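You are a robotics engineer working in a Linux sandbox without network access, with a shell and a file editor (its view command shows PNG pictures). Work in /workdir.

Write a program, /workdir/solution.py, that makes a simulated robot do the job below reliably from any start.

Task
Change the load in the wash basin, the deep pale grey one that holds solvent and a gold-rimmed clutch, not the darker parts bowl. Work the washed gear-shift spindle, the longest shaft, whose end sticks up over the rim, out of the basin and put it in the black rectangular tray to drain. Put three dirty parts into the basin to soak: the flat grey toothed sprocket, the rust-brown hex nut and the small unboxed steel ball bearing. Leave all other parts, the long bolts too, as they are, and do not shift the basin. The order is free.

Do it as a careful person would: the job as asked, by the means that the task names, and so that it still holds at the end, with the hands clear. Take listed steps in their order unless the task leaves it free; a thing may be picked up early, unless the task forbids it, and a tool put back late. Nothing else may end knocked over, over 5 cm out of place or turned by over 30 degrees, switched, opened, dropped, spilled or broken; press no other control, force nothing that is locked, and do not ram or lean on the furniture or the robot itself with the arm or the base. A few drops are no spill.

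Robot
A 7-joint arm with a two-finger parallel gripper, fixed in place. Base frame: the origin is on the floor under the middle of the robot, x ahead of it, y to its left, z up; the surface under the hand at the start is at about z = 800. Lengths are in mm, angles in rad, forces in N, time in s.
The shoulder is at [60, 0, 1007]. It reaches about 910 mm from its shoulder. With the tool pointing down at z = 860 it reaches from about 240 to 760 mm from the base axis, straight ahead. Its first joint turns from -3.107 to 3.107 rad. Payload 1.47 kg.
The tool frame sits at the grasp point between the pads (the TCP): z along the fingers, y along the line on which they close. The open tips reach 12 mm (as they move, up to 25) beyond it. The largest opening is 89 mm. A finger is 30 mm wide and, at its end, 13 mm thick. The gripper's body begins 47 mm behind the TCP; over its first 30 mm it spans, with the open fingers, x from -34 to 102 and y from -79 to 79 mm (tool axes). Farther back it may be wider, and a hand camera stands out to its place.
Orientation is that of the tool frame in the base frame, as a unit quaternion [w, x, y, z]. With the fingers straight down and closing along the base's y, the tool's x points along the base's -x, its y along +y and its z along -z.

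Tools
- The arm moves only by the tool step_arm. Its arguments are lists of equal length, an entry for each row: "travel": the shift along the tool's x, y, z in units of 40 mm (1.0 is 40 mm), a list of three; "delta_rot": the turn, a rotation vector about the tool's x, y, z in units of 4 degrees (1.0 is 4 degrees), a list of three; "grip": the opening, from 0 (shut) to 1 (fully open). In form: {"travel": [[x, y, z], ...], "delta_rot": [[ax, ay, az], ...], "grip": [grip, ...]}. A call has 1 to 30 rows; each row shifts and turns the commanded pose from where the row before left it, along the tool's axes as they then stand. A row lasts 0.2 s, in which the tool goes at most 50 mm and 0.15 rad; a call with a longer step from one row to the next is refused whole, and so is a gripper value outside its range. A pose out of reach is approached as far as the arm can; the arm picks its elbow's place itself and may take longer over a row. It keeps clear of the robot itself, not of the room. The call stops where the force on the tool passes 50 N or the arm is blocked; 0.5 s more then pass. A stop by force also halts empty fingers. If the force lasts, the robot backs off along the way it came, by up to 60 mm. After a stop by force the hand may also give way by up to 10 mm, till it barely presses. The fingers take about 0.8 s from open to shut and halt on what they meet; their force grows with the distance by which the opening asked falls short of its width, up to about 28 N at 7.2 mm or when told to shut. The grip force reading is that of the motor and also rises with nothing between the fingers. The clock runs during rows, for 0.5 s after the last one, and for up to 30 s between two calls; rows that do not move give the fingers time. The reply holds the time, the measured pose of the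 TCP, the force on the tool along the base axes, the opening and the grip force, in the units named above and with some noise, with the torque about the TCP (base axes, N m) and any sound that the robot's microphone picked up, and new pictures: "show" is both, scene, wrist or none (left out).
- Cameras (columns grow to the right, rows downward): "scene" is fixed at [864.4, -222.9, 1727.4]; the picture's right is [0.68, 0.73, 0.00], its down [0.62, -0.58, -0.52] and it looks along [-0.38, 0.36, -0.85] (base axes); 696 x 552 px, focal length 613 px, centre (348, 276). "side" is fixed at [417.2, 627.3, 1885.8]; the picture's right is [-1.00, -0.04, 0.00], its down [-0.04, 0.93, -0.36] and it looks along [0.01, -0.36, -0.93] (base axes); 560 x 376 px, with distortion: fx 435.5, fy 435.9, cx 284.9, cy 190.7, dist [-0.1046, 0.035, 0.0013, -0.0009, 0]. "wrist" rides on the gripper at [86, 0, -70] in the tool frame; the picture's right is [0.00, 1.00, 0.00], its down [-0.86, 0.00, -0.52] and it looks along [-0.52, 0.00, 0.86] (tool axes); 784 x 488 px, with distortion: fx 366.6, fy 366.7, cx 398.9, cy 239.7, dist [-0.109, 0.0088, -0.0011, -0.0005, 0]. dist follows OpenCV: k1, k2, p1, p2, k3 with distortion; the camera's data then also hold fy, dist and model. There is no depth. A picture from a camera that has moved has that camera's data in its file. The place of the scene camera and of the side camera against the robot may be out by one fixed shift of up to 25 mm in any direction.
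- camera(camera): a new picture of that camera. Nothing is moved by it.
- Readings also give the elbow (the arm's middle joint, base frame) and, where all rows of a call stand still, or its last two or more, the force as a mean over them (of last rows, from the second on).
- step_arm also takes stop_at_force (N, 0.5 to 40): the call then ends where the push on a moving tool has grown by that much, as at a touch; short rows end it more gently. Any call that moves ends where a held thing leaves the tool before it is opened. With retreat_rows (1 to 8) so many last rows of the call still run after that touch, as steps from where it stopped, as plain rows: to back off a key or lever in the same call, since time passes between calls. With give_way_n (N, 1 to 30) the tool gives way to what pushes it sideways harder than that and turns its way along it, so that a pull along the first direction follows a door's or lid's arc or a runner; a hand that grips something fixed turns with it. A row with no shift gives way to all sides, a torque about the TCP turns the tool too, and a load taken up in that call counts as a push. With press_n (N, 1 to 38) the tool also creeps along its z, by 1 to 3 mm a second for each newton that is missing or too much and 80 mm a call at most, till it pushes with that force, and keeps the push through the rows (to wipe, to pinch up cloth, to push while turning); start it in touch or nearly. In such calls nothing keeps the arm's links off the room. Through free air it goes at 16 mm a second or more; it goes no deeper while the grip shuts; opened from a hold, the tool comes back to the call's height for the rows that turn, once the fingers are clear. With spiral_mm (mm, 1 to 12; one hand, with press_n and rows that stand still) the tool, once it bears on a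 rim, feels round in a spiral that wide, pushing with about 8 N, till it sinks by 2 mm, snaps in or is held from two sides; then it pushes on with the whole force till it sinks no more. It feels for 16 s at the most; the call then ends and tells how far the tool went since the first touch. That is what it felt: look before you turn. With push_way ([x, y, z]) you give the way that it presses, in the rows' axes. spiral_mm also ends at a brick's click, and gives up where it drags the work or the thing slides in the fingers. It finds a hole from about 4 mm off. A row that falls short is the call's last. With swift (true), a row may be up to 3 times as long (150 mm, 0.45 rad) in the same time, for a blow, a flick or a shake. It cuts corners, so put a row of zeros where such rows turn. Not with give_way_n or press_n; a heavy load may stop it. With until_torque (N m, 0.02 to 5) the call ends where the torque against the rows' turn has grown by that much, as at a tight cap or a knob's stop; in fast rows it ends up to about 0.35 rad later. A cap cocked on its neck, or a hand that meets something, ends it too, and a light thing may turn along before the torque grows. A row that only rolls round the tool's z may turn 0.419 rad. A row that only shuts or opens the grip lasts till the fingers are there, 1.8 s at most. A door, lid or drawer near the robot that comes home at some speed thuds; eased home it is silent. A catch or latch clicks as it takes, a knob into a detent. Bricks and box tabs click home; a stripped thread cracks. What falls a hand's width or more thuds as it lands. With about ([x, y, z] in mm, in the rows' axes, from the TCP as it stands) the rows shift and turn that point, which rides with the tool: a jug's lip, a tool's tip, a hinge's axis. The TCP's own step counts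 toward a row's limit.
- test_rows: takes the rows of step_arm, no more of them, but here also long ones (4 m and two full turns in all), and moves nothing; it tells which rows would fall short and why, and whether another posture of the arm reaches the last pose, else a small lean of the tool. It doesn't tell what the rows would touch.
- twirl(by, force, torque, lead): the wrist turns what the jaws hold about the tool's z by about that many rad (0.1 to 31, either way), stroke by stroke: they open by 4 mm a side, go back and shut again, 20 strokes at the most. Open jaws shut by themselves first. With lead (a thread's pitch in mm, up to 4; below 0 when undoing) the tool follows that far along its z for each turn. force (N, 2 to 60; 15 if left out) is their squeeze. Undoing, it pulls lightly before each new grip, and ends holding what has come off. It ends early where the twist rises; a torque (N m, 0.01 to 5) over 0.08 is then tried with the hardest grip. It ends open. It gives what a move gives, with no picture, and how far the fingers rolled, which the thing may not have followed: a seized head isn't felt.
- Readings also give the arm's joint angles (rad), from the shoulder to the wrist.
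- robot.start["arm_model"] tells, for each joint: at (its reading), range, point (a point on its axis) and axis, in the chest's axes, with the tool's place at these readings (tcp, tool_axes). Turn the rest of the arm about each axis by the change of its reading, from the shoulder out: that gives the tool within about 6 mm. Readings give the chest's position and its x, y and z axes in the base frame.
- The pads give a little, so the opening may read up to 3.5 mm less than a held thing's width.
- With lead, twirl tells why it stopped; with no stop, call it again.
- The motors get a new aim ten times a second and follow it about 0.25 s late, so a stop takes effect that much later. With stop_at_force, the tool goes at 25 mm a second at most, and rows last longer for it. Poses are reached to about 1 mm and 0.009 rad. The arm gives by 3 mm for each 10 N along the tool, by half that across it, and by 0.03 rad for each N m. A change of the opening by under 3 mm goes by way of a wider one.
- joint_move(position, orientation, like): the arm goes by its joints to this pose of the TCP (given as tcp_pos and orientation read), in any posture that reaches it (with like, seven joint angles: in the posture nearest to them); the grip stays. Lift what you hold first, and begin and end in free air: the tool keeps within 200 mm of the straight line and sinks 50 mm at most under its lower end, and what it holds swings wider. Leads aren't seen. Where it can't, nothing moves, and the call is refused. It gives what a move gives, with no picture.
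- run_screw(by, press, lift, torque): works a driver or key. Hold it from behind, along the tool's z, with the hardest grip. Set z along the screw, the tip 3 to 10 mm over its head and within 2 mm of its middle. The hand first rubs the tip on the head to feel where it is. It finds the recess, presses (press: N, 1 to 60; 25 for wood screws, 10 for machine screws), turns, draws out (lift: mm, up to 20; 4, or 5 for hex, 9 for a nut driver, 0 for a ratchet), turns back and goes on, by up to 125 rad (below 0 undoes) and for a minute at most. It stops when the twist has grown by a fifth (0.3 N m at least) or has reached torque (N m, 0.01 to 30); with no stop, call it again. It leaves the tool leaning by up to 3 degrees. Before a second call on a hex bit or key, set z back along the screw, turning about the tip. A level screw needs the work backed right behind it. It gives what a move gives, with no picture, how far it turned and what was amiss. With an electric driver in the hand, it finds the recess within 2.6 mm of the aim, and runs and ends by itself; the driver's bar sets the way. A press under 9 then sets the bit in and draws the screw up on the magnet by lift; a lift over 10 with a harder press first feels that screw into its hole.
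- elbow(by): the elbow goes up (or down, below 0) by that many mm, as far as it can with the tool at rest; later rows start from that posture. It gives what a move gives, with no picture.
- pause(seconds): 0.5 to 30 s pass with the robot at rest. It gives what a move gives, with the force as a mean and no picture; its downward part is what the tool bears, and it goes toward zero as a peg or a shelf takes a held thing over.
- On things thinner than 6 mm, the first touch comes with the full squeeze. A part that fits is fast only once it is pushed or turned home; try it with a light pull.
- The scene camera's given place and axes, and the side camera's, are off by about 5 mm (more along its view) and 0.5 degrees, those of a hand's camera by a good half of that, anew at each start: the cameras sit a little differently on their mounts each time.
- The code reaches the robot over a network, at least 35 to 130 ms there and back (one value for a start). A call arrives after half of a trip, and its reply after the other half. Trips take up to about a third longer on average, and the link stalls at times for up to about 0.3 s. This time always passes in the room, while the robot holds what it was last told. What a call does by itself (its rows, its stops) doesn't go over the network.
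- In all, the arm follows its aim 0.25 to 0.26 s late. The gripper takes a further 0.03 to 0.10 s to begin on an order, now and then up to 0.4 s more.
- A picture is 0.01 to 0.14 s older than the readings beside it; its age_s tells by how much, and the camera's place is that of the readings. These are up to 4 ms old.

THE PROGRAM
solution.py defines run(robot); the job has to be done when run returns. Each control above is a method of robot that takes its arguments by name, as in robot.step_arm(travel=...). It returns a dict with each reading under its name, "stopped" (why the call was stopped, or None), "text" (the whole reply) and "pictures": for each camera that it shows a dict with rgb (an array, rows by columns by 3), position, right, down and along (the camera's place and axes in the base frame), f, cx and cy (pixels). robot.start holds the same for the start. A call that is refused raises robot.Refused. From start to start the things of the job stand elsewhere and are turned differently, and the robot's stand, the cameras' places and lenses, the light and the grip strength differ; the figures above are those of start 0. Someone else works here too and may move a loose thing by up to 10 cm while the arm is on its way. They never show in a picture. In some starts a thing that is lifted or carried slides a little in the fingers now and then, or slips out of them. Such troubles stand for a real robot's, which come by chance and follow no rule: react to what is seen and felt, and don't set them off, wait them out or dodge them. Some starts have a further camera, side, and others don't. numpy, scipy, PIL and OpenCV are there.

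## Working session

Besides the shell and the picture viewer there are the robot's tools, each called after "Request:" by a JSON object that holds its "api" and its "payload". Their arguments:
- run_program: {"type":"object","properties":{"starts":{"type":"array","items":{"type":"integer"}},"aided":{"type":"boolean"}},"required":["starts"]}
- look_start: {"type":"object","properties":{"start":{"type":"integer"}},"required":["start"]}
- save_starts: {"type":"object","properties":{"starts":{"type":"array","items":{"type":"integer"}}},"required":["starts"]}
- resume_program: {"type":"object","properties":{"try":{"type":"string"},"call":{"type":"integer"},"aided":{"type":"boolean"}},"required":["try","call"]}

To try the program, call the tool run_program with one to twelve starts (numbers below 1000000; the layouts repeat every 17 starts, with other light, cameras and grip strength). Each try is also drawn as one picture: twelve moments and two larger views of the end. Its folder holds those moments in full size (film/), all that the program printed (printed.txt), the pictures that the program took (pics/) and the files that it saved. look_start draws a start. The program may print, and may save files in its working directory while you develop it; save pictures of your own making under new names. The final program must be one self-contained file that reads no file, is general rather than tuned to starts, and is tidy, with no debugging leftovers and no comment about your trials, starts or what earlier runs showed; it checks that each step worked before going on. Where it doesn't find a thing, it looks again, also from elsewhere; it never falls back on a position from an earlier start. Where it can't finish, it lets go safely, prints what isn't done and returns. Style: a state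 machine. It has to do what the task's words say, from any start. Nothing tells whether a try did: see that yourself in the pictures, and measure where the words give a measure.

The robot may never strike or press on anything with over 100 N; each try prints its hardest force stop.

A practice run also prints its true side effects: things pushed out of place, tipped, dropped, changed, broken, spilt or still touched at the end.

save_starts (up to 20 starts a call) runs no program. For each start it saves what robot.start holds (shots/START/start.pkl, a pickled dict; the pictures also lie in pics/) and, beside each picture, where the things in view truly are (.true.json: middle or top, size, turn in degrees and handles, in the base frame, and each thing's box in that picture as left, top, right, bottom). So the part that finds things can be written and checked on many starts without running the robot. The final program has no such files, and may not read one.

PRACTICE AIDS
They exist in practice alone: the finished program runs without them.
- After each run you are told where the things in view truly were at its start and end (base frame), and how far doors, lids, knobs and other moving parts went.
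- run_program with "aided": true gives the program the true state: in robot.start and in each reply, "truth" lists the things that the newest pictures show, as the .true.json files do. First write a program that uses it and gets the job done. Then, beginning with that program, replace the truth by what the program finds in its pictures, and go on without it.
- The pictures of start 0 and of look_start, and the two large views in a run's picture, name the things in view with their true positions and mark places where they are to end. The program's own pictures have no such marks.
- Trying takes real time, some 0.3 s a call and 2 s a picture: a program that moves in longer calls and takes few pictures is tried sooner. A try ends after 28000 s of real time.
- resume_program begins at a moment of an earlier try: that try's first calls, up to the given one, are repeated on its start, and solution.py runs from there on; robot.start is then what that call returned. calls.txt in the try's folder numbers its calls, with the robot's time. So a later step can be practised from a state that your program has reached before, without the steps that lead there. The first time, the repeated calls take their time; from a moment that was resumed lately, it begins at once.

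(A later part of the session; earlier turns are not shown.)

```bash
cd /workdir/dev; cat src/c_find.py src/d_parts.py
```

```text
# ---------------------------------------------------------------- the things: shapes and finders

def cylinder_gap(points, centre, axis, radius, half_length):
    """Signed distance from points to a solid cylinder."""
    offset = points - centre
    along = offset @ axis
    out = np.sqrt(np.maximum(dot(offset, offset) - along ** 2, 0)) - radius
    over = np.abs(along) - half_length
    return np.hypot(np.maximum(out, 0), np.maximum(over, 0)) + np.minimum(np.maximum(out, over), 0)


def wall_gap(out, height, foot, top, rim_width):
    """Distance to a flaring wall with a rolled rim, in its cross-section (outward, upward)."""
    dx, dz = np.subtract(top, foot)
    share = np.clip(((out - foot[0]) * dx + (height - foot[1]) * dz) / (dx * dx + dz * dz), 0, 1)
    wall = np.hypot(out - foot[0] - share * dx, height - foot[1] - share * dz) - 2
    rim = np.hypot(out - np.clip(out, top[0] + 3, top[0] + rim_width - 5), height - top[1]) - 5
    return np.minimum(wall, rim)


@dataclass
class Basin:
    """The wash basin; origin is the middle of its foot."""
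    origin: np.ndarray
    RIM, HEIGHT, FLOOR_RADIUS, FLOOR = 121.0, 92.0, 89.0, 4.0
    OUTLINE = joined(circle(121.2, 90.8), circle(107.8, 92.5), circle(94.5, 14))

    def radius_of(self, points):
        return np.linalg.norm((points - self.origin)[..., :2], axis=-1)

    def encloses(self, point):
        return self.radius_of(point) < self.FLOOR_RADIUS + 2

    def gap(self, points):
        radius, height = self.radius_of(points), points[..., 2] - self.origin[2]
        return np.minimum(wall_gap(radius, height, (91, 2), (111, 87), 11),
                          np.maximum(height - self.FLOOR, radius - self.FLOOR_RADIUS))

    def refit(self, views):
        points, tangents = self.OUTLINE
        shift, score = fit_outline(
            views, lambda rows, _: (points + self.origin + np.insert(rows, 2, 0, 1)[:, None], tangents),
            [0, 0], [4, 4])
        return Basin(self.origin + np.append(shift, 0)), score

    def shown_by(self, view):
        points, tangents = self.OUTLINE
        return view.support(points[None] + self.origin, tangents, 2.5).mean() > 0.1


def basin_candidates(views):
    """Round vessels of the basin's size, the palest first."""
    chart = Chart(np.array([550, 0, BENCH + Basin.HEIGHT]), 750, 2.5)
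    found = []
    for view in views:
        for place, score in chart.peaks(chart.match(chart.edges(view), circle(Basin.RIM, 0, 200), 2), 150, 2):
            basin = Basin(place - Basin.HEIGHT * UP)
            wall = view.read(view.grey, basin.origin + circle(102, 70)[0][None])
            found.append((score * np.mean(wall) / np.mean(view.grey), basin))
    found.sort(key=lambda item: -item[0])
    distinct = []
    for _, basin in found:
        if all(other.radius_of(basin.origin) > 100 for other in distinct):
            distinct.append(basin)
    return distinct


@dataclass
class Clutch:
    """The clutch in the basin; centre is the middle of its gold rim."""
    centre: np.ndarray
    axis: np.ndarray

    def gap(self, points):
        return np.min([cylinder_gap(points, self.centre - depth * self.axis, self.axis, radius, half)
                       for depth, radius, half in ((18, 56, 13), (5, 53, 5), (0, 28, 10))], 0)


def find_clutch(views, basin):
    """Fits the gold rim, first by its colour and then by its edges. None if there is no such rim."""
    def ring(rows, outline):
        axes = turned(np.insert(rows[:, 3:], 2, 0, 1))
        return placed(outline[0], rows[:, :3], axes), outline[1] @ np.swapaxes(axes, 1, 2)

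    gold = []
    for view in views:
        yellow = 3 * (view.rgb[..., 1] - view.rgb[..., 2]) / (view.rgb.sum(2) + 30)
        yellow -= np.median(view.read(yellow, basin.origin + circle(106, 75)[0][None]))
        gold.append(cv2.GaussianBlur(np.clip(yellow / 0.1 - 0.8, 0, 1) * np.clip(view.grey / 45 - 0.9, 0, 1), (0, 0), 5))

    def cost(rows):
        points = ring(rows, circle(46, 0, 30))[0]
        return -np.mean([view.read(layer, points).mean(-1) for view, layer in zip(views, gold)], 0)

    middle, span = np.r_[basin.origin + 50 * UP, 0, 0], np.array([55, 55, 35, 50, 50])
    guess, misfit = explore(cost, middle - span, middle + span)
    if misfit > -0.45:
        return None
    rim = joined(circle(53.2), circle(39))
    row, _ = fit_outline(views, lambda rows, _: ring(rows, rim), guess, [1.5] * 5)
    return Clutch(row[:3], turned(np.append(row[3:], 0))[:, 2])


def rounded_rectangle(half_x, half_y, corner, height, step=9):
    pieces = []
    for quarter, (sx, sy) in enumerate(((1, 1), (-1, 1), (-1, -1), (1, -1))):
        angles = 90 * quarter + np.array([22.5, 45, 67.5])
        middle = np.array([sx * (half_x - corner), sy * (half_y - corner), height])
        pieces.append((middle + corner * heading(angles), heading(angles + 90)))
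    for side in (1, -1):
        for a, b in (((side * half_x, corner - half_y, height), (side * half_x, half_y - corner, height)),
                     ((corner - half_x, side * half_y, height), (half_x - corner, side * half_y, height))):
            pieces.append(straight(a, b, step))
    return joined(*pieces)


@dataclass
class Tray:
    """The drain tray; origin is the middle of its floor, and the long sides run along its y."""
    origin: np.ndarray
    axes: np.ndarray
    HALF, CORNER, HEIGHT = np.array([110.0, 161.0]), 22.0, 47.0
    OUTLINE = joined(rounded_rectangle(121, 171, 27, 45), rounded_rectangle(111, 161.5, 23, 0))

    def section(self, points):
        """How far points lie outside the floor's edge, and how high above the floor."""
        local = (points - self.origin) @ self.axes
        past = np.abs(local[..., :2]) - (self.HALF - self.CORNER)
        out = np.linalg.norm(np.maximum(past, 0), axis=-1) + np.minimum(past.max(-1), 0) - self.CORNER
        return out, local[..., 2]

    def wall_gap(self, points):
        return wall_gap(*self.section(points), (2, 0), (12, 42), 13)

    def on_floor(self, points):
        """The points of the floor's plane straight under or over the given ones."""
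        return points - (self.section(points)[1] / self.axes[2, 2])[..., None] * UP

    def holds(self, points):
        out, height = self.section(points)
        return out.max() < 8 and height.max() < self.HEIGHT + 10

    def shown_by(self, view):
        points, tangents = self.OUTLINE
        return view.support(placed(points, self.origin, self.axes)[None], tangents @ self.axes.T, 4.0).mean() > 0.1

    def walls(self):
        """The corners of the walls and rim, in short pieces."""
        corners = self.HALF * np.array([(1, 1), (-1, 1), (-1, -1), (1, -1), (1, 1)])
        foot = np.vstack([segment(a, b, 40)[:-1] for a, b in zip(corners, corners[1:])])
        rings = [np.insert(foot * (1 + out / self.HALF), 2, height, axis=1)
                 for out, height in ((-3, 0), (10, self.HEIGHT), (25, self.HEIGHT), (25, self.HEIGHT - 8))]
        sections = placed(np.stack(rings, 1), self.origin, self.axes)
        return np.hstack([sections, np.roll(sections, 1, 0)])

    def refit(self, views, spread=3.0):
        def outline(rows, _):
            axes = turned(rows[:, 3:]) @ self.axes
            return (placed(self.OUTLINE[0], self.origin + rows[:, :3], axes),
                    self.OUTLINE[1] @ np.swapaxes(axes, 1, 2))
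        row, score = fit_outline(views, outline, np.zeros(6), spread * np.array([1, 1, 1, 0.6, 0.6, 0.4]),
                                 (4, 2, 1))
        return Tray(self.origin + row[:3], turned(row[3:]) @ self.axes), score


def tray_candidates(views):
    """Rectangles of the tray's size, the clearest first."""
    chart = Chart(np.array([550, 0, BENCH + 5 + Tray.HEIGHT]), 750, 3)
    field = sum(chart.edges(view) for view in views)
    field /= np.maximum(sum(view.read(view.clear, chart.places) for view in views), 1)[..., None]
    points, tangents = rounded_rectangle(126, 176, 32, 0, 3)
    yaws = np.arange(-90, 90, 3)
    scores = np.array([chart.match(field, (points @ axes.T, tangents @ axes.T), 4)
                       for axes in turned(yaws[:, None] * UP)])
    return [Tray(place - Tray.HEIGHT * UP, turned(chart.at(yaws[scores.argmax(0)], place[None, None])[0, 0] * UP))
            for place, _ in chart.peaks(scores.max(0), 120, 3)]


@dataclass
class Spindle:
    """The spindle; origin is its plain end, its x runs to the splined end and its z along the hooked arm."""
    origin: np.ndarray
    axes: np.ndarray
    LENGTH, COLLAR, RADIUS, COLLAR_RADIUS, ARM = 230.0, 169.0, 6.3, 8.3, 40.0
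    BONES = np.vstack([segment((4, 0, 0), (226, 0, 0), 9), segment((168, 0, 9), (168, 0, 36), 9), [(150, 0, 31)]])

    def bones(self):
        """Points along shaft and arm; the metal lies within about RADIUS of them."""
        return placed(self.BONES, self.origin, self.axes)

    def point(self, along):
        return self.origin + along * self.axes[:, 0]

    def gap(self, points):
        return np.min([np.linalg.norm(points - bone, axis=-1) for bone in self.bones()], 0) - self.RADIUS - 1

    def shown_by(self, view):
        return spindle_scores([view], self.origin[None], self.axes[None, :, 0], 3.0)[0] > 0.05


def shaft_marks(first, last, radius, step, weight):
    """Rows of (along, sideways, towards the eye, 1 if the edge runs crosswise, weight) for a shaft's sides."""
    return [(s, side * radius, 0, 0, weight) for s in np.arange(first, last, step) for side in (1, -1)]


def shoulder_marks(along, radius):
    return [(along, k * radius, radius * np.sqrt(1 - k * k), 1, 1) for k in (-0.5, 0, 0.5)]


# An outline counts for a shaft; edges that run on beside or beyond it count against it.
ANY_SHAFT = shaft_marks(-48, 49, 6.3, 12, 1) + shaft_marks(-48, 49, 12, 12, -0.7)
PLAIN_HALF = (shaft_marks(5, 98, 6.6, 10, 1) + shaft_marks(5, 98, 14, 20, -1)
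              + shoulder_marks(0, 3) + shaft_marks(-28, -6, 6.3, 10, -2))
SPLINED_HALF = (shaft_marks(102, 158, 6.3, 6, 1.5) + shaft_marks(102, 158, 10.5, 12, -2)
                + shoulder_marks(160, 8.3) + shaft_marks(162, 179, 8.3, 5, 1.5) + shoulder_marks(179, 8.3)
                + shaft_marks(184, 230, 5.5, 6, 1.5) + shaft_marks(184, 230, 9.5, 12, -2)
                + shoulder_marks(230, 2) + shaft_marks(237, 260, 5.5, 10, -2))


def shaft_scores(views, origin, direction, blur, marks):
    """How well the views show the marks on shafts with these origins and directions (0 to 1)."""
    marks, total = np.array(marks), 0
    for view in views:
        across = unit(np.cross(direction, origin - view.eye))
        frame = np.stack([direction, across, np.cross(direction, across)], -2)
        points, tangents = origin[:, None] + marks[:, :3] @ frame, frame[:, marks[:, 3].astype(int)]
        total += np.maximum(view.support(points, tangents, blur), 0) @ marks[:, 4]
    return total / len(views) / np.maximum(marks[:, 4], 0).sum()


def spindle_scores(views, origin, direction, blur):
    """Both halves of the spindle must show; a shorter shaft matches only one."""
    plain, splined = (shaft_scores(views, origin, direction, blur, half) for half in (PLAIN_HALF, SPLINED_HALF))
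    return 0.15 * plain + 0.45 * splined + 0.4 * np.minimum(plain, splined)


def shaft_lines(views, centre, radius):
    """Guesses for the spindle's axis, from pairs of straight edges in two views: points and directions."""
    edges = []
    for view in views:
        lines = cv2.createLineSegmentDetector().detect((16 * np.sqrt(view.grey)).astype(np.uint8))[0]
        if lines is None:
            continue
        lines = lines.reshape(-1, 2, 2)
        lines = lines[ndimage.map_coordinates(view.clear, lines.mean(1).T[::-1], order=0) > 0]
        lines = lines[np.argsort(-np.linalg.norm(lines[:, 0] - lines[:, 1], axis=1))[:90]]
        if len(lines):
            edges.append((view, view.rays(lines).reshape(-1, 2, 3)))
    points, directions = [np.zeros((0, 3))], [np.zeros((0, 3))]
    for (one, a), (two, b) in itertools.combinations(edges, 2):
        i, j, side_a, side_b = (index.ravel() for index in np.meshgrid(range(len(a)), range(len(b)), (1, -1), (1, -1)))
        na, nb = unit(np.cross(a[:, 0], a[:, 1]))[i], unit(np.cross(b[:, 0], b[:, 1]))[j]
        direction = np.cross(na, nb)
        keep = np.linalg.norm(direction, axis=1) > 0.12
        i, j, side_a, side_b, na, nb = (x[keep] for x in (i, j, side_a, side_b, na, nb))
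        direction, middle = unit(direction[keep]), unit(a[i].sum(1))
        eye = one.eye + Spindle.RADIUS * side_a[:, None] * na
        point = eye + middle * ((dot(nb, two.eye - eye) + Spindle.RADIUS * side_b) / dot(nb, middle))[:, None]
        keep = ((np.linalg.norm((point - centre)[:, :2], axis=1) < radius) & (np.abs(direction[:, 2]) < 0.85)
                & (point[:, 2] > BENCH - 5) & (point[:, 2] < BENCH + 140)
                & (dot(unit(point - two.eye), unit(b[j].sum(1))) > 0.93))
        points.append(point[keep])
        directions.append(direction[keep])
    return np.vstack(points), np.vstack(directions)


def refit_spindle(views, origin, direction, spread=2.0):
    def line(rows):
        way = unit(direction + rows[:, 3:] / 80)
        return origin + 150 * direction + rows[:, :3] - 150 * way, way

    row = np.zeros(6)
    for blur, size in ((1.6, spread), (1.0, spread / 2)):
        row, misfit = minimise(lambda rows: -spindle_scores(views, *line(rows), blur), row, [size] * 6, 10, 90)
    return -misfit, *(x[0] for x in line(row[None]))


def with_arm(views, origin, direction):
    """The spindle on this axis, turned so that its hooked arm fits the views, and how well that fits."""
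    down = unit(np.cross(direction, np.cross(direction, UP)))
    arms = turned(np.arange(-108, 109, 4)[:, None] * direction) @ down
    axes = np.stack([np.broadcast_to(direction, arms.shape), np.cross(arms, direction), arms], -1)
    corners = np.array([(160.5, 0, 9), (160.5, 0, 27), (144, 0, 26), (144, 0, 33),
                        (160, 0, 38), (172, 0, 37), (174, 0, 9)])
    points, tangents = joined(*[straight(a, b, 3) for a, b in zip(corners, corners[1:])])
    points = placed(points, origin, axes)
    support, seen = 0, 0.3
    for view in views:
        face_on = np.abs(axes[:, :, 1] @ unit(origin + Spindle.COLLAR * direction - view.eye))
        support += face_on * view.support(points, tangents @ np.swapaxes(axes, 1, 2), 1.6).mean(1)
        seen += face_on
    score = support / seen - (points[..., 2].min(1) < BENCH - 4)
    best = np.argmax(score - 0.1 * arms[:, 2])
    return Spindle(origin, axes[best]), score[best]


def find_spindle(views, centre, radius, least_score):
    """The spindle within a radius of a place, from three or more views; None if it isn't there."""
    points, directions = shaft_lines(views, centre, radius)
    if not len(points):
        return None
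    strong = shaft_scores(views, points[:30000], directions[:30000], 1.6, ANY_SHAFT)
    slide = np.tile(np.arange(0, Spindle.LENGTH, 4.0), 2)[:, None]
    signs = np.repeat([1, -1], len(slide) // 2)[:, None]
    guesses = []
    for k in np.argsort(-strong)[:120]:
        way = signs * directions[k]
        origin = points[k] - slide * way
        scores = spindle_scores(views, origin, way, 1.6)
        guesses.append((scores.max(), origin[scores.argmax()], way[scores.argmax()]))
    guesses.sort(key=lambda guess: -guess[0])
    fits = []
    for _, origin, direction in guesses[:8]:
        score, origin, direction = refit_spindle(views, origin, direction)
        spindle, arm_score = with_arm(views, origin, direction)
        fits.append((score + 0.3 * arm_score, score, spindle))
    _, score, spindle = max(fits, key=lambda fit: fit[0])
    return spindle if score > least_score else None


def spindle_leads(changes, basin, near):
    """The middles of the largest patches near a place, outside the basin, that views show to have changed."""
    chart = Chart(near * [1, 1, 0] + (BENCH + 15) * UP, 330, 3)
    changed = np.max([view.read(view.clear, chart.places) for view in changes], 0) > 0.5
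    labels, count = ndimage.label(changed & (basin.radius_of(chart.places) > Basin.RIM))
    spots = sorted((chart.places[labels == k + 1] for k in range(count)), key=len, reverse=True)
    return [places.mean(0) for places in spots[:3] if len(places) * chart.step ** 2 > 1500]


def polar_kernel(chart, radius):
    ticks = np.arange(-int(radius / chart.step) - 1, int(radius / chart.step) + 2) * chart.step
    x, y = np.meshgrid(ticks, ticks)
    return np.hypot(x, y), np.arctan2(y, x)


def band(distance, radius, width):
    weight = np.exp(-((distance - radius) / width) ** 2)
    return weight / weight.sum()


def filtered(layer, kernel):
    return cv2.filter2D(layer, -1, kernel.astype(np.float32))


def rings(*radii):
    return joined(*[circle(radius, 0, 120) for radius in radii])


def sprocket_likeness(chart, view):
    """Edges that zigzag fourteen times round a hub with concentric edges."""
    field = chart.edges(view)
    distance, angle = polar_kernel(chart, 34)
    rim = band(distance, 27.8, 2.2)
    teeth = np.hypot(*(filtered(field[..., 1], rim * wave * np.cos(2 * angle))
                       - filtered(field[..., 0], rim * wave * np.sin(2 * angle))
                       for wave in (np.cos(14 * angle), np.sin(14 * angle))))
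    hub = chart.match(field, rings(9.5, 9.5, 13.5, 22), 0.8)
    return np.minimum(3 * teeth, 1.3 * teeth + 0.7 * hub)


def bearing_likeness(chart, view):
    """Two bright races with a duller shield between them, and nothing concentric beyond."""
    light = np.log(view.read(view.grey, chart.places) + 10)
    distance, _ = polar_kernel(chart, 18)
    shield = filtered(light, band(distance, 11.7, 1))
    races = np.minimum(*(filtered(light, band(distance, radius, 0.8)) - shield for radius in (8.6, 14.6)))
    field = chart.edges(view)
    round_edges = np.minimum(chart.match(field, rings(7.3, 9.8), 0.8), chart.match(field, rings(13.7, 16), 0.8))
    beyond = np.maximum(chart.match(field, rings(22), 1), 0)
    rusty = filtered(rust_layer(chart, view), band(distance, 9, 2))
    return 0.8 * round_edges - 0.3 * beyond + 0.3 * np.tanh(races / 0.06) - 0.6 * rusty


def rust_layer(chart, view):
    rgb = view.read(view.rgb, chart.places)
    red, green, blue = np.moveaxis(rgb, -1, 0) / (rgb.mean(2) + 20)
    orange = np.minimum(red - green - 0.5 * np.maximum(green - blue - 0.2, 0), 3 * (green - blue))
    return np.clip(orange / 0.15 - 0.7, 0, 1)


def nut_likeness(chart, view):
    """A rust-coloured patch of the nut's size that stands alone."""
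    rust = rust_layer(chart, view)
    distance, _ = polar_kernel(chart, 28)
    bore = chart.match(chart.edges(view), rings(5.5, 5.5, 10.8), 0.6)
    patch = filtered(rust, band(distance, 7.5, 2.5))
    return patch * (0.7 + 0.4 * bore) - 2 * filtered(rust, band(distance, 24, 3))


@dataclass(frozen=True)
class Part:
    """A dirty part. A convincing likeness names it anywhere, a plausible one near where it was last."""
    name: str
    width: float
    thickness: float
    narrowest: float
    likeness: object
    convincing: float
    plausible: float

    def shape(self):
        """Points round the part, from the middle of its top."""
        return np.vstack([circle(self.width / 2, height, 12)[0] for height in (0, -self.thickness)])


PARTS = (Part("sprocket", 60.0, 7.0, 50.0, sprocket_likeness, 0.42, 0.33),
         Part("ball bearing", 32.0, 9.0, 26.0, bearing_likeness, 0.62, 0.58),
         Part("hex nut", 23.0, 12.0, 9.0, nut_likeness, 0.62, 0.42))


def sightings(part, view, centre, half, step):
    """Places where one view shows something like the part: (likeness, the middle of its top), best first."""
    chart = Chart(centre, half, step)
    steep = unit(view.eye - chart.places)[..., 2] > 0.62
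    score = part.likeness(chart, view) * view.read(view.clear, chart.places) * steep
    return [(value, place) for place, value in chart.peaks(score, 30, 4)]


def part_leads(part, views, basin):
    """The likeliest places for the part outside the basin, from views over the bench."""
    seen = [found for view in views
            for found in sightings(part, view, view.eye * [1, 1, 0] + (BENCH + 13) * UP, 420, 1.0)]
    leads = []
    for score, place in sorted(seen, key=lambda found: -found[0]):
        if (score > 0.7 * part.plausible and not basin.encloses(place)
                and all(np.linalg.norm(place - lead) > 30 for lead in leads)):
            leads.append(place)
    return leads[:4]


def locate_part(part, views, near, half):
    """The part's likeness and the middle of its top, from views that look at it from different sides."""
    def crossing(view, points, height):
        return view.eye + (points - view.eye) * ((height - view.eye[2]) / (points[..., 2] - view.eye[2]))[..., None]

    best = (-1.0, near)
    for level in near[2] + np.arange(0, 95, 15):
        chart = Chart(near * [1, 1, 0] + level * UP, half + 50, 0.5)
        layers = [part.likeness(chart, view) * view.read(view.clear, chart.places) for view in views]
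        inside = np.linalg.norm((chart.places - near)[..., :2], axis=-1) < half
        for first, layer in zip(views, layers):
            for place, _ in chart.peaks(layer * inside, 20, 2):
                line = crossing(first, place, np.arange(max(level - 10, near[2] - 4), level + 10, 0.5))
                score = np.mean([chart.at(other, crossing(view, line, level)[None])[0]
                                 for view, other in zip(views, layers)], 0)
                best = max(best, (score.max(), line[score.argmax()]), key=lambda found: found[0])
    return best


def clutter(chart, views):
    """Where something lies on the chart's surface: sharp edges that every view puts at the same place."""
    agreed = np.full(chart.places.shape[:2], np.inf)
    for view in views:
        rgb = view.read(view.rgb, chart.places)
        light = np.sqrt(rgb.mean(2) + 10)
        sharp = 0
        for layer in (light, (rgb[..., 0] - rgb[..., 2]) / light):
            fine, coarse = (cv2.GaussianBlur(layer, (0, 0), blur / chart.step) for blur in (0.8, 2.5))
            sharp = np.maximum(sharp, np.abs(fine - coarse))
        hidden = ndimage.binary_dilation(view.read(view.clear, chart.places) < 0.99, iterations=7)
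        agreed = np.minimum(agreed, np.where(hidden, np.inf, ndimage.maximum_filter(sharp, int(3 / chart.step))))
    return patches(ndimage.binary_closing((agreed > 0.16) & np.isfinite(agreed), iterations=2), 70 / chart.step ** 2)


def basin_floor(chart, views, soaking):
    """How fully the basin's floor is taken (0 to 1): bare floor is dark, and thin things show faintly.

    soaking gives the place of each part that has been put there; under the solvent it looks dark too.
    """
    brush = cv2.getStructuringElement(cv2.MORPH_ELLIPSE, (int(13 / chart.step) | 1,) * 2)
    taken = 1.0
    for view in views:
        light = np.log(cv2.GaussianBlur(view.read(view.grey, chart.places), (0, 0), 0.7 / chart.step) + 6)
        faint = light - cv2.morphologyEx(light, cv2.MORPH_OPEN, brush) > 0.22
        bright = (light > np.percentile(light, 12) + 0.8) | (view.read(view.clear, chart.places) < 0.99)
        taken = np.minimum(taken, cv2.morphologyEx(np.maximum(0.25 * faint, bright), cv2.MORPH_CLOSE, brush))
    for part, place in soaking.items():
        taken[np.linalg.norm((chart.places - place)[..., :2], axis=-1) < part.width / 2] = 1.0
    return taken


def newcomer(part, basin, views, earlier):
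    """Where a patch of the part's size has changed most in or on the basin, and by how much.

    The views agree on a thing only at its own height, and not at all on the solvent's ripples.
    """
    found = []
    for height in range(12, 110, 8):
        chart = Chart(basin.origin + height * UP, 150, 1.0)
        now, then = (np.log([cv2.GaussianBlur(view.read(view.rgb, chart.places), (0, 0), 1) + 15 for view in seen])
                     for seen in (views, earlier))
        clear = np.array([view.read(view.clear, chart.places) > 0.99 for view in views])
        inside = basin.radius_of(chart.places) < 90 + 0.4 * height
        change = np.median((now - then) * clear[..., None], 0)
        change = np.clip(change - np.median(change[inside], 0), -0.7, 0.7)
        disc = polar_kernel(chart, part.width / 2)[0] < part.width / 2
        strength = np.abs(filtered(change, disc / disc.sum())).max(2)
        found += chart.peaks(strength * inside * (1 - 0.002 * height), 30, 1)
    return max(found, key=lambda item: item[1])
```

```bash
cd /workdir/dev; cat src/e_plan.py src/f_arm.py
```

```text
# ---------------------------------------------------------------- planning

CARRY_LEVEL = BENCH + Basin.HEIGHT + 20
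RELEASE_PLAY = 6.0
DRAG = 35.0


def short_of(limit, value):
    return np.maximum(limit - value, 0)


def grid(*choices):
    """All combinations of some choices, as one array for each."""
    return (values.ravel() for values in np.meshgrid(*choices))


def bearing_of(vector):
    return np.degrees(np.arctan2(vector[..., 1], vector[..., 0]))


class Clutter:
    """The distance to low things that lie on a chart's surface."""
    HEIGHT = 14.0

    def __init__(self, chart, taken):
        self.chart, self.distance = chart, np.full(taken.shape, 50.0)
        if taken.any():
            self.distance = (ndimage.distance_transform_edt(~taken) - ndimage.distance_transform_edt(taken)) * chart.step

    def beside(self, points):
        return self.chart.at(self.distance, points, outside=50.0)

    def gap(self, points):
        height = points[..., 2] - self.chart.at(self.chart.places[..., 2], points, outside=BENCH)
        return np.maximum(self.beside(points), height - self.HEIGHT)


class Bench:
    """What is known of the work place, and the poses of the hand that suit it."""

    def __init__(self, shoulder):
        self.shoulder = shoulder
        self.basin = self.clutch = self.tray = None

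    def outward(self, place):
        return bearing_of(place - self.shoulder)

    def twist(self, place, axes):
        """How far the camera's side of the hand is turned away from outward."""
        return (bearing_of(axes[..., 0]) - self.outward(place) + 180) % 360 - 180

    def strain(self, place, axes):
        """0 where the arm takes a pose with ease; it grows with each mm or degree beyond that."""
        along = axes[..., 2]
        wrist = place - 247 * along - self.shoulder
        height = dot(wrist, along)
        aside = np.linalg.norm(wrist - height[..., None] * along, axis=-1) - 76
        from_column = np.linalg.norm((wrist + self.shoulder)[..., :2], axis=-1)
        nearest = np.clip(280 - wrist[..., 2] / 4, 228, 262)
        return (short_of(7, 649 - np.hypot(height, aside)) + short_of(nearest, from_column)
                + short_of(np.abs(self.twist(place, axes)), 125)
                + short_of(BENCH + 205, wrist[..., 2] + self.shoulder[2]))

    def basin_gap(self, points):
        return np.minimum(self.basin.gap(points), self.clutch.gap(points))

    def gap(self, points):
        """The distance to the basin, the clutch and the tray's walls."""
        return np.minimum(self.basin_gap(points), self.tray.wall_gap(points))

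    def support(self, points):
        """The height of the surface under points: the tray's floor or the bench."""
        return np.where(self.tray.section(points)[0] < 8, self.tray.on_floor(points)[..., 2], BENCH)

    def chart(self, centre, half):
        """A chart that lies just over the surface."""
        chart = Chart(centre, half, 1.0)
        chart.places[..., 2] = self.support(chart.places) + 4
        return chart

    def vantage(self, target, ahead, left, above):
        """The hand's pose that shows a target to its camera from an offset, or from as near it as the arm likes."""
        compass = self.outward(target)
        shift, tip = grid(np.arange(-200.0, 101, 10), np.arange(-14.0, 15, 2))
        eyes = target + (ahead + shift)[:, None] * heading(compass) + left * heading(compass + 90) + above * UP
        axes = tool_axes(compass, 23 - np.degrees(np.arctan2(ahead + shift, above)) + tip)
        places = eyes - axes @ CAMERA_MOUNT
        places[:, 2] = np.maximum(places[:, 2], CARRY_LEVEL + 30)
        best = np.argmin(self.strain(places, axes) + 0.1 * np.abs(shift) + 0.1 * np.abs(tip))
        return places[best], axes[best]

    def crossing(self, start, goal, body):
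        """Poses that swing a body (points in the tool frame) from over start to over goal, above all things."""
        ends = []
        for place, axes in (start, goal):
            outward, tilt = self.outward(place), Rotation.align_vectors([axes[:, 2]], [-UP])[0]
            twist = self.twist(place, tilt.inv().as_matrix() @ axes)
            ends.append([outward, np.linalg.norm((place - self.shoulder)[:2]), place[2], outward + twist,
                         *tilt.as_rotvec(degrees=True)])
        poses = []
        for outward, radius, height, compass, *tilt in np.linspace(*ends, 5):
            axes = turned(tilt) @ tool_axes(compass, 0)
            height = max(height, CARRY_LEVEL - (body @ axes[2]).min())
            shifts = np.arange(-80.0, 41, 4)
            places = self.shoulder * [1, 1, 0] + (radius + shifts)[:, None] * heading(outward) + height * UP
            poses.append((places[np.argmin(self.strain(places, axes[None]) + 0.3 * np.abs(shifts))], axes))
        return poses

    def way_up(self, place, axes, opening, load, girth):
        """Poses that take the hand and its load (points in the tool frame) up and clear of the basin."""
        hand, path, least = hand_shape(opening), [], np.inf
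        for rise in (4, 6, 9, 12, 16, 20, 20, 25, 25, 25, 25):
            before = placed(load, place, axes)[:, 2]
            if path and before.min() - girth > CARRY_LEVEL:
                break

            def poses(rows):
                return place + rows[:, :3], turned(rows[:, 3:] / 3) @ axes

            def gaps(rows):
                return self.gap(placed(load, *poses(rows))) - girth, self.gap(placed(hand, *poses(rows))).min(1)

            def cost(rows):
                heights = placed(load, *poses(rows))[..., 2]
                of_load, of_hand = gaps(rows)
                return (0.03 * (short_of(10, of_load) ** 2).sum(1) + 0.1 * short_of(10, of_load.min(1)) ** 2
                        + 0.15 * short_of(9, of_hand) ** 2 + 2 * self.strain(*poses(rows))
                        + 3 * short_of(before.min() + rise, heights.min(1))
                        + 3 * short_of(rise / 3, (heights - before).min(1))
                        + 0.5 * (rows ** 2).sum(1) / rise)

            row, _ = minimise(cost, [0, 0, rise, 0, 0, 0], [rise / 2] * 6, 10, 70)
            least = min(least, *(gap.min() for gap in gaps(row[None])))
            place, axes = (x[0] for x in poses(row[None]))
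            path.append((place, axes))
        return path, least

    def spindle_grasp(self, spindle, opening, low_things):
        """The hand's pose round the collar or the bare shaft, and the least room on the way in."""
        hand, shaft = hand_shape(opening), spindle.axes[:, 0]
        arm = spindle.bones()[Spindle.BONES[:, 2] > 12]
        down = unit(np.cross(shaft, np.cross(shaft, UP)))
        forward = shaft * np.sign(shaft @ heading(self.outward(spindle.origin)) + 0.3)

        def poses(rows):
            along, depth, pitch, roll = rows.T
            straight_in = turned(roll[:, None] * shaft) @ down
            y = np.cross(straight_in, forward)
            z = unit(straight_in + np.tan(np.radians(pitch))[:, None] * forward)
            return spindle.origin + along[:, None] * shaft - depth[:, None] * z, np.stack([np.cross(y, z), y, z], -1)

        def room(rows):
            place, axes = poses(rows)
            points = placed(hand, place, axes)
            gaps = [self.gap(points - back * axes[:, None, :, 2]).min(1) for back in (0, 20, 50)]
            gaps.append(np.min([np.linalg.norm(points[:, :150] - bone, axis=-1) for bone in arm], 0).min(1))
            gaps.append((points[..., 2] - self.support(points)).min(1) + 7)
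            if low_things:
                gaps.append(low_things.gap(points).min(1) + 5)
            return np.min(gaps, 0)

        def cost(rows):
            along, depth, pitch, roll = rows.T
            place, axes = poses(rows)
            off_seat = np.minimum(short_of(113, along) + short_of(along, 128), short_of(np.abs(along - Spindle.COLLAR), 3))
            return (short_of(8, room(rows)) + self.strain(place, axes) + self.strain(place - 70 * axes[..., 2], axes)
                    + 0.15 * off_seat + 0.01 * np.abs(along - 113) + 0.25 * short_of(depth, 13) + short_of(12, depth)
                    + 0.03 * np.abs(pitch) + 0.01 * np.abs(roll))

        row, _ = explore(cost, [110, 12, -30, -45], [182, 20, 40, 45], 1250, 2)
        return *(x[0] for x in poses(row[None])), room(row[None])[0]

    def tray_berth(self, held, opening, low_things):
        """The hand's pose that sets the held spindle (given in the tool frame) down on bare tray floor."""
        hand, tray = hand_shape(opening), self.tray
        at_rest = np.vstack([segment((0, 0, 0), (Spindle.LENGTH, 0, 0), 8),
                             [(s, side, 0) for s in (148, 160, 170) for side in (-10, 14, 26, 38)]])

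        def layout(rows):
            x, y, yaw, swing = rows.T
            level = tray.axes @ turned(yaw[:, None] * UP)
            height = (Spindle.ARM - 3) * np.cos(np.radians(swing))
            slope = np.degrees(np.arcsin((height - 9) / Spindle.COLLAR))
            axes = level @ Rotation.from_euler("YX", np.stack([-slope, 180 + swing], -1), degrees=True).as_matrix()
            end = tray.origin + np.stack([x, y, 0 * x], -1) @ tray.axes.T - Spindle.LENGTH / 2 * level[..., 0]
            sided = level * np.stack([1 + 0 * x, np.sign(swing), 1 + 0 * x], -1)[:, None]
            tool = axes @ held.axes.T
            return placed(at_rest, end, sided), end + 11 * tray.axes[:, 2] - tool @ held.origin, tool

        def floor_cost(rows):
            prints = layout(rows)[0]
            room = np.minimum(low_things.beside(prints), -tray.section(prints)[0]) - Spindle.RADIUS
            return 2 * short_of(4, room.min(1)) + 0.3 * short_of(16, room.min(1)) + short_of(16, room).mean(1)

        def cost(rows):
            _, place, axes = layout(rows)
            points = placed(hand, place, axes)
            room = np.min([tray.wall_gap(points), tray.section(points)[1] + 3, low_things.gap(points) + 3], 0).min(1)
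            swing = np.abs(rows[:, 3])
            return (floor_cost(rows) + 2 * short_of(8, room) + self.strain(place, axes)
                    + 0.15 * short_of(55, swing) + short_of(25, swing) + short_of(swing, 75))

        tried = np.random.default_rng(0).uniform([-85, -70, 0, -1], [85, 70, 360, 1], (12000, 4))
        tried[:, 3] = 45 * np.sign(tried[:, 3])
        tried = tried[np.argsort(floor_cost(tried))[:250]]
        row, _ = min((minimise(cost, guess, [6, 6, 3, 6], 10, 70) for guess in tried[np.argsort(cost(tried))[:6]]),
                     key=lambda fit: fit[1])
        return tuple(x[0] for x in layout(row[None])[1:])

    def square_to(self, place, twist, lean):
        """Tool axes that are twisted and lean from square to the surface at a place; and its normal."""
        normal = self.tray.axes[:, 2] if self.support(place) > BENCH else UP
        return Rotation.align_vectors([normal], [UP])[0].as_matrix() @ tool_axes(self.outward(place) + twist, lean), normal

    def roomiest(self, cost, hand, place, axes):
        """Among poses with their costs, the best once the room on the way in counts: its cost, index and room."""
        best = (np.inf, 0, 0.0)
        for rows in np.array_split(np.argsort(cost), len(cost) // 100):
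            if cost[rows[0]] > best[0]:
                break
            points = placed(hand, place[rows], axes[rows])
            room = np.min([self.gap(points - back * axes[rows, None, :, 2]).min(1) for back in (0, 15, 40, 70)], 0)
            total = cost[rows] + 40 * (room < 1) + 2 * short_of(3, room) + 0.4 * short_of(8, room)
            best = min(best, *zip(total, rows, room))
        return best

    def part_grasp(self, part, foot, low_things, failed):
        """The opening and the hand's pose round a part that stands at foot, and the least room on the way in."""
        leans = np.outer([3, 6, 10, 15, 20, 25, 30], [1, -1]).ravel()
        lean, twist, aside = grid([0, *leans], np.arange(-120, 121, 10), [0, -4, 4, -8, 8])
        axes, normal = self.square_to(foot, twist, lean)
        plans = []
        for play in (11, 7):
            opening = part.width + play
            hand = hand_shape(opening)
            place = foot - axes[..., 2] * tip_reach(opening) + axes[..., 0] * aside[:, None]
            lift = -((placed(finger_shape(opening), place, axes) - foot) @ normal).min(1)
            place += lift[:, None] * normal
            swept = np.array([(x, side * y, tip_reach(opening)) for x in range(-15, 16, 5) for side in (1, -1)
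                              for y in np.linspace(part.width / 2 + 2, opening / 2 + 9, 4)])
            beside = low_things.beside(placed(swept, place, axes))
            cost = (2 * short_of(3, beside).mean(1) + 0.3 * short_of(8, beside).mean(1)
                    + 0.5 * short_of(0, beside.min(1)) + self.strain(place, axes)
                    + 8 * lift / part.thickness + 5 * short_of(3, part.thickness - lift) + 0.08 * np.abs(aside)
                    + 8 * np.abs(axes[..., 1] @ (normal - UP)) + 0.004 * np.abs(twist) + 0.15 * (11 - play))
            for direction in failed:
                cost += 4 * (axes[..., 1] @ direction) ** 8
            total, best, room = self.roomiest(cost, hand, place, axes)
            plans.append((total, opening, place[best], axes[best], room))
        return min(plans, key=lambda plan: plan[0])[1:]

    def part_drag(self, part, top, low_things):
        """The pose that sets the shut finger tips on a hemmed-in part, the shift that draws it clear, and the room."""
        ways = heading(np.arange(0, 360, 15))
        track = top + ways[:, None] * np.linspace(5, DRAG + part.width / 2, 8)[:, None]
        way = ways[np.argmax(np.minimum(self.gap(track), low_things.beside(track) + 8).clip(max=45).mean(1))]
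        lean, twist, off_middle = grid([0, -10, 10, -20, 20], np.arange(-120, 121, 10), part.width * np.arange(4) / 8)
        axes, normal = self.square_to(top, twist, lean)
        way = way - (way @ normal) * normal
        place = top + off_middle[:, None] * way - tip_reach(0) * axes[..., 2]
        cost = self.strain(place, axes) + 0.2 * off_middle + 0.3 * np.abs(lean) + 0.004 * np.abs(twist)
        _, best, room = self.roomiest(cost, hand_shape(0), place, axes)
        return place[best], axes[best], DRAG * way, room

    def way_off(self, body, place, axes):
        """Poses that lift hand and part to carrying height: slanting inward where the bench ends, else
        straight up, or back along the fingers from under a rim."""
        points = placed(body, place, axes)
        rise = CARRY_LEVEL - points[:, 2].min()
        ways = [(15 * way, rise * way) for way in (UP, axes[:, 2] / axes[2, 2])]
        if np.linalg.norm(place[:2]) < 320:
            ways.insert(0, (15 * UP, rise * UP + (rise - 15) * heading(bearing_of(self.basin.origin - place))))
        low, high = max(ways, key=lambda way: min(self.gap(points + segment(*way, 8)[:, None]).min(), 6))
        return [(place + shift, axes) for shift in (low / 3, low, high)]

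    def landing_cost(self, part, chart, taken):
        """For each place over the basin's floor, how badly a part that is let go there would fall and lie."""
        radius = part.width / 2
        under_clutch = np.min([self.clutch.gap(chart.places + rise * UP) for rise in range(0, 70, 10)], 0) < 1
        from_wall = Basin.FLOOR_RADIUS - self.basin.radius_of(chart.places)
        loose = taken * ((from_wall > 4) & ~ndimage.binary_dilation(under_clutch, iterations=6))
        beneath = polar_kernel(chart, radius)[0] < radius
        thin = ndimage.binary_dilation((loose > 0.1) & (loose < 0.5), iterations=3)
        frail = Clutter(chart, patches(thin, 1300 / chart.step ** 2))
        lying = 30 * filtered(loose, beneath / beneath.sum()) + 0.6 * short_of(23, frail.distance).clip(max=14)
        for least, weight in ((0.5, 0.6), (0.1, 0.8)):
            room = Clutter(chart, patches(loose > least, 40)).distance - radius
            lying += weight * (np.minimum(short_of(2, room), 6) + 0.25 * short_of(14, room))
        slide = short_of(radius, from_wall)
        inward = unit((self.basin.origin - chart.places) * [1, 1, 0])
        on_clutch = short_of(radius + 1, Clutter(chart, under_clutch).distance)
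        return (chart.at(lying, chart.places + slide[..., None] * inward) + 0.2 * slide
                + 5 * short_of(0.4 * radius, from_wall) + 0.6 * on_clutch + 0.03 * on_clutch ** 2)

    def relief(self, chart):
        """How low a point may come over each place of a chart and still keep clear of basin and clutch."""
        levels = np.arange(0, 125, 1.5)
        gaps = np.array([self.basin_gap(chart.places + level * UP) for level in levels])
        return [BENCH + 1 + ((gaps < margin) * levels[:, None, None]).max(0) for margin in (0.5, 3, 5)]

    def soaking_path(self, part, load, chart, taken):
        """The poses that lower a held part (load, in the tool frame) as near as can be to bare basin floor."""
        opening, middle = part.width + RELEASE_PLAY, load.mean(0)
        body = np.vstack([hand_shape(opening), load])
        body = body[body[:, 2] > -100]
        landing = self.landing_cost(part, chart, taken)
        around = Chart(self.basin.origin, 135, 1.5)
        reliefs = self.relief(around)
        upright = tool_axes(self.outward(self.basin.origin), 0)

        def poses(rows, relief):
            axes = turned(rows[:, 2:] * [1, 1, 0]) @ turned(rows[:, 4:] * UP) @ upright
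            place = self.basin.origin + np.insert(rows[:, :2], 2, 0, axis=1) - axes @ middle
            points = placed(body, place, axes)
            rise = (np.maximum(around.at(relief, points), BENCH + lowest) - points[..., 2]).max(1)
            return place + rise[:, None] * UP, axes

        def cost_over(relief):
            def cost(rows):
                place, axes = poses(rows, relief)
                spot = place + axes @ middle
                return (chart.at(landing, spot[None], 500.0)[0] + 0.16 * (spot[:, 2] - BENCH) + self.strain(place, axes)
                        + 0.002 * dot(rows[:, 2:4], rows[:, 2:4]) + 0.003 * np.abs(rows[:, 4]))
            return cost

        for lowest in (12, 45, 70, 110):
            fits = []
            for (spot, _), first in itertools.product(chart.peaks(-landing, 25, 4), (0, 2)):
                guess, span = np.r_[(spot - self.basin.origin)[:2], 0, -20, 0], np.array([12, 12, 35, 30, 100])
                row, misfit = explore(cost_over(reliefs[first]), guess - span, guess + span, 4000, 2)
                for relief in reliefs[first + 1:]:
                    row, misfit = minimise(cost_over(relief), row, [3, 3, 3, 3, 5], 10)
                fits.append((misfit, row))
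            _, row = min(fits, key=lambda fit: fit[0])
            release = tuple(x[0] for x in poses(row[None], reliefs[-1]))
            path, room = self.way_up(*release, opening, load, 0)
            if room > 2:
                break
        return path[::-1] + [release]


# ---------------------------------------------------------------- the arm

class Hindered(Exception):
    """A move that should have been free did not reach its end."""


class Slipped(Exception):
    """The held thing has left the fingers."""


class Arm:
    """Moves, grips and looks, in the base frame. A pose is a place and a matrix of axes."""

    def __init__(self, robot):
        self.robot, self.reading = robot, robot.start
        self.aim = self.pose
        self.asked_opening = FULL_OPENING
        self.holding = False
        self.camera_offset = np.zeros(3)

    @property
    def pose(self):
        w, x, y, z = self.reading["orientation"]
        return np.array(self.reading["tcp_pos"], float), Rotation.from_quat([x, y, z, w]).as_matrix()

    @property
    def opening(self):
        return self.reading["opening"]

    @property
    def joints(self):
        return self.reading["joint angles"]

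    @property
    def stopped(self):
        return self.reading["stopped"] or ""

    def check_hold(self):
        if self.holding and (self.opening < 3 or "left the tool" in self.stopped):
            self.holding = False
            raise Slipped

    def step(self, poses, **options):
        """One call with a row for each pose. The aim follows the robot's commanded pose."""
        rows = list(zip([self.aim] + poses, poses))
        self.reading = self.robot.step_arm(
            travel=[((goal - place) @ axes / 40).tolist() for (place, axes), (goal, _) in rows],
            delta_rot=[(turn_between(axes, goal) / 4).tolist() for (_, axes), (_, goal) in rows],
            grip=[self.asked_opening / FULL_OPENING] * len(rows), **options)
        if self.stopped or "out of reach" in self.reading["text"]:
            way = [pose for start, goal in rows for pose in between(start, goal, 12)]
            nearest = min(way, key=lambda pose: np.linalg.norm(pose[0] - self.pose[0]))
            self.aim = nearest if "as was asked" in self.stopped else self.pose
        else:
            self.aim = poses[-1]
        self.check_hold()

    def follow(self, poses, pace=35.0, guard=None):
        """Goes through poses by pace mm a row. With a guard (N), tells whether a touch ended the move."""
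        way = []
        for start, goal in zip([self.aim] + poses, poses):
            length, turn = np.linalg.norm(goal[0] - start[0]), np.linalg.norm(turn_between(start[1], goal[1]))
            way += between(start, goal, int(max(length / pace, turn / min(7, pace / 3))) + 1)
        for first in range(0, len(way), 30):
            self.step(way[first:first + 30], **({"stop_at_force": guard} if guard else {}))
            if guard and "force" in self.stopped:
                return True
            if self.stopped or "out of reach" in self.reading["text"]:
                raise Hindered
        return False

    def shift(self, by, pace=35.0, guard=None):
        place, axes = self.aim
        return self.follow([(place + by, axes)], pace, guard)

    def wipe(self, by, force):
        """Slides the finger tips along while they press with a force (N)."""
        place, axes = self.aim
        self.step(between(self.aim, (place + by, axes), int(np.linalg.norm(by) / 3) + 1), press_n=force)
        self.aim = self.pose

    def roll_back(self):
        """Turns the last joint to the middle of its range."""
        place, axes = self.aim
        self.follow([(place, axes @ turned([0, 0, -np.degrees(self.joints[6])]))])

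    def settle(self, pose, rolls=None):
        """Takes up a pose in free air exactly, in a posture like the present one or with the given rolling joints."""
        x, y, z, w = Rotation.from_matrix(pose[1]).as_quat().tolist()
        like = list(self.joints)
        if rolls is not None:
            like[::2] = np.radians(rolls).tolist()
        try:
            self.reading = self.robot.joint_move(position=pose[0].tolist(), orientation=[w, x, y, z], like=like)
        except self.robot.Refused:
            return
        self.aim = self.pose if self.stopped else pose
        self.check_hold()

    def open(self, opening):
        self.asked_opening, self.holding = opening, False
        self.step([self.aim])

    def shut(self):
        self.open(0.0)
        self.holding = self.opening > 3

    def shot(self):
        return self.robot.camera(camera="wrist")["pictures"]["wrist"], *self.pose

    def look(self):
        return wrist_view(*self.shot(), self.opening, self.camera_offset)
```

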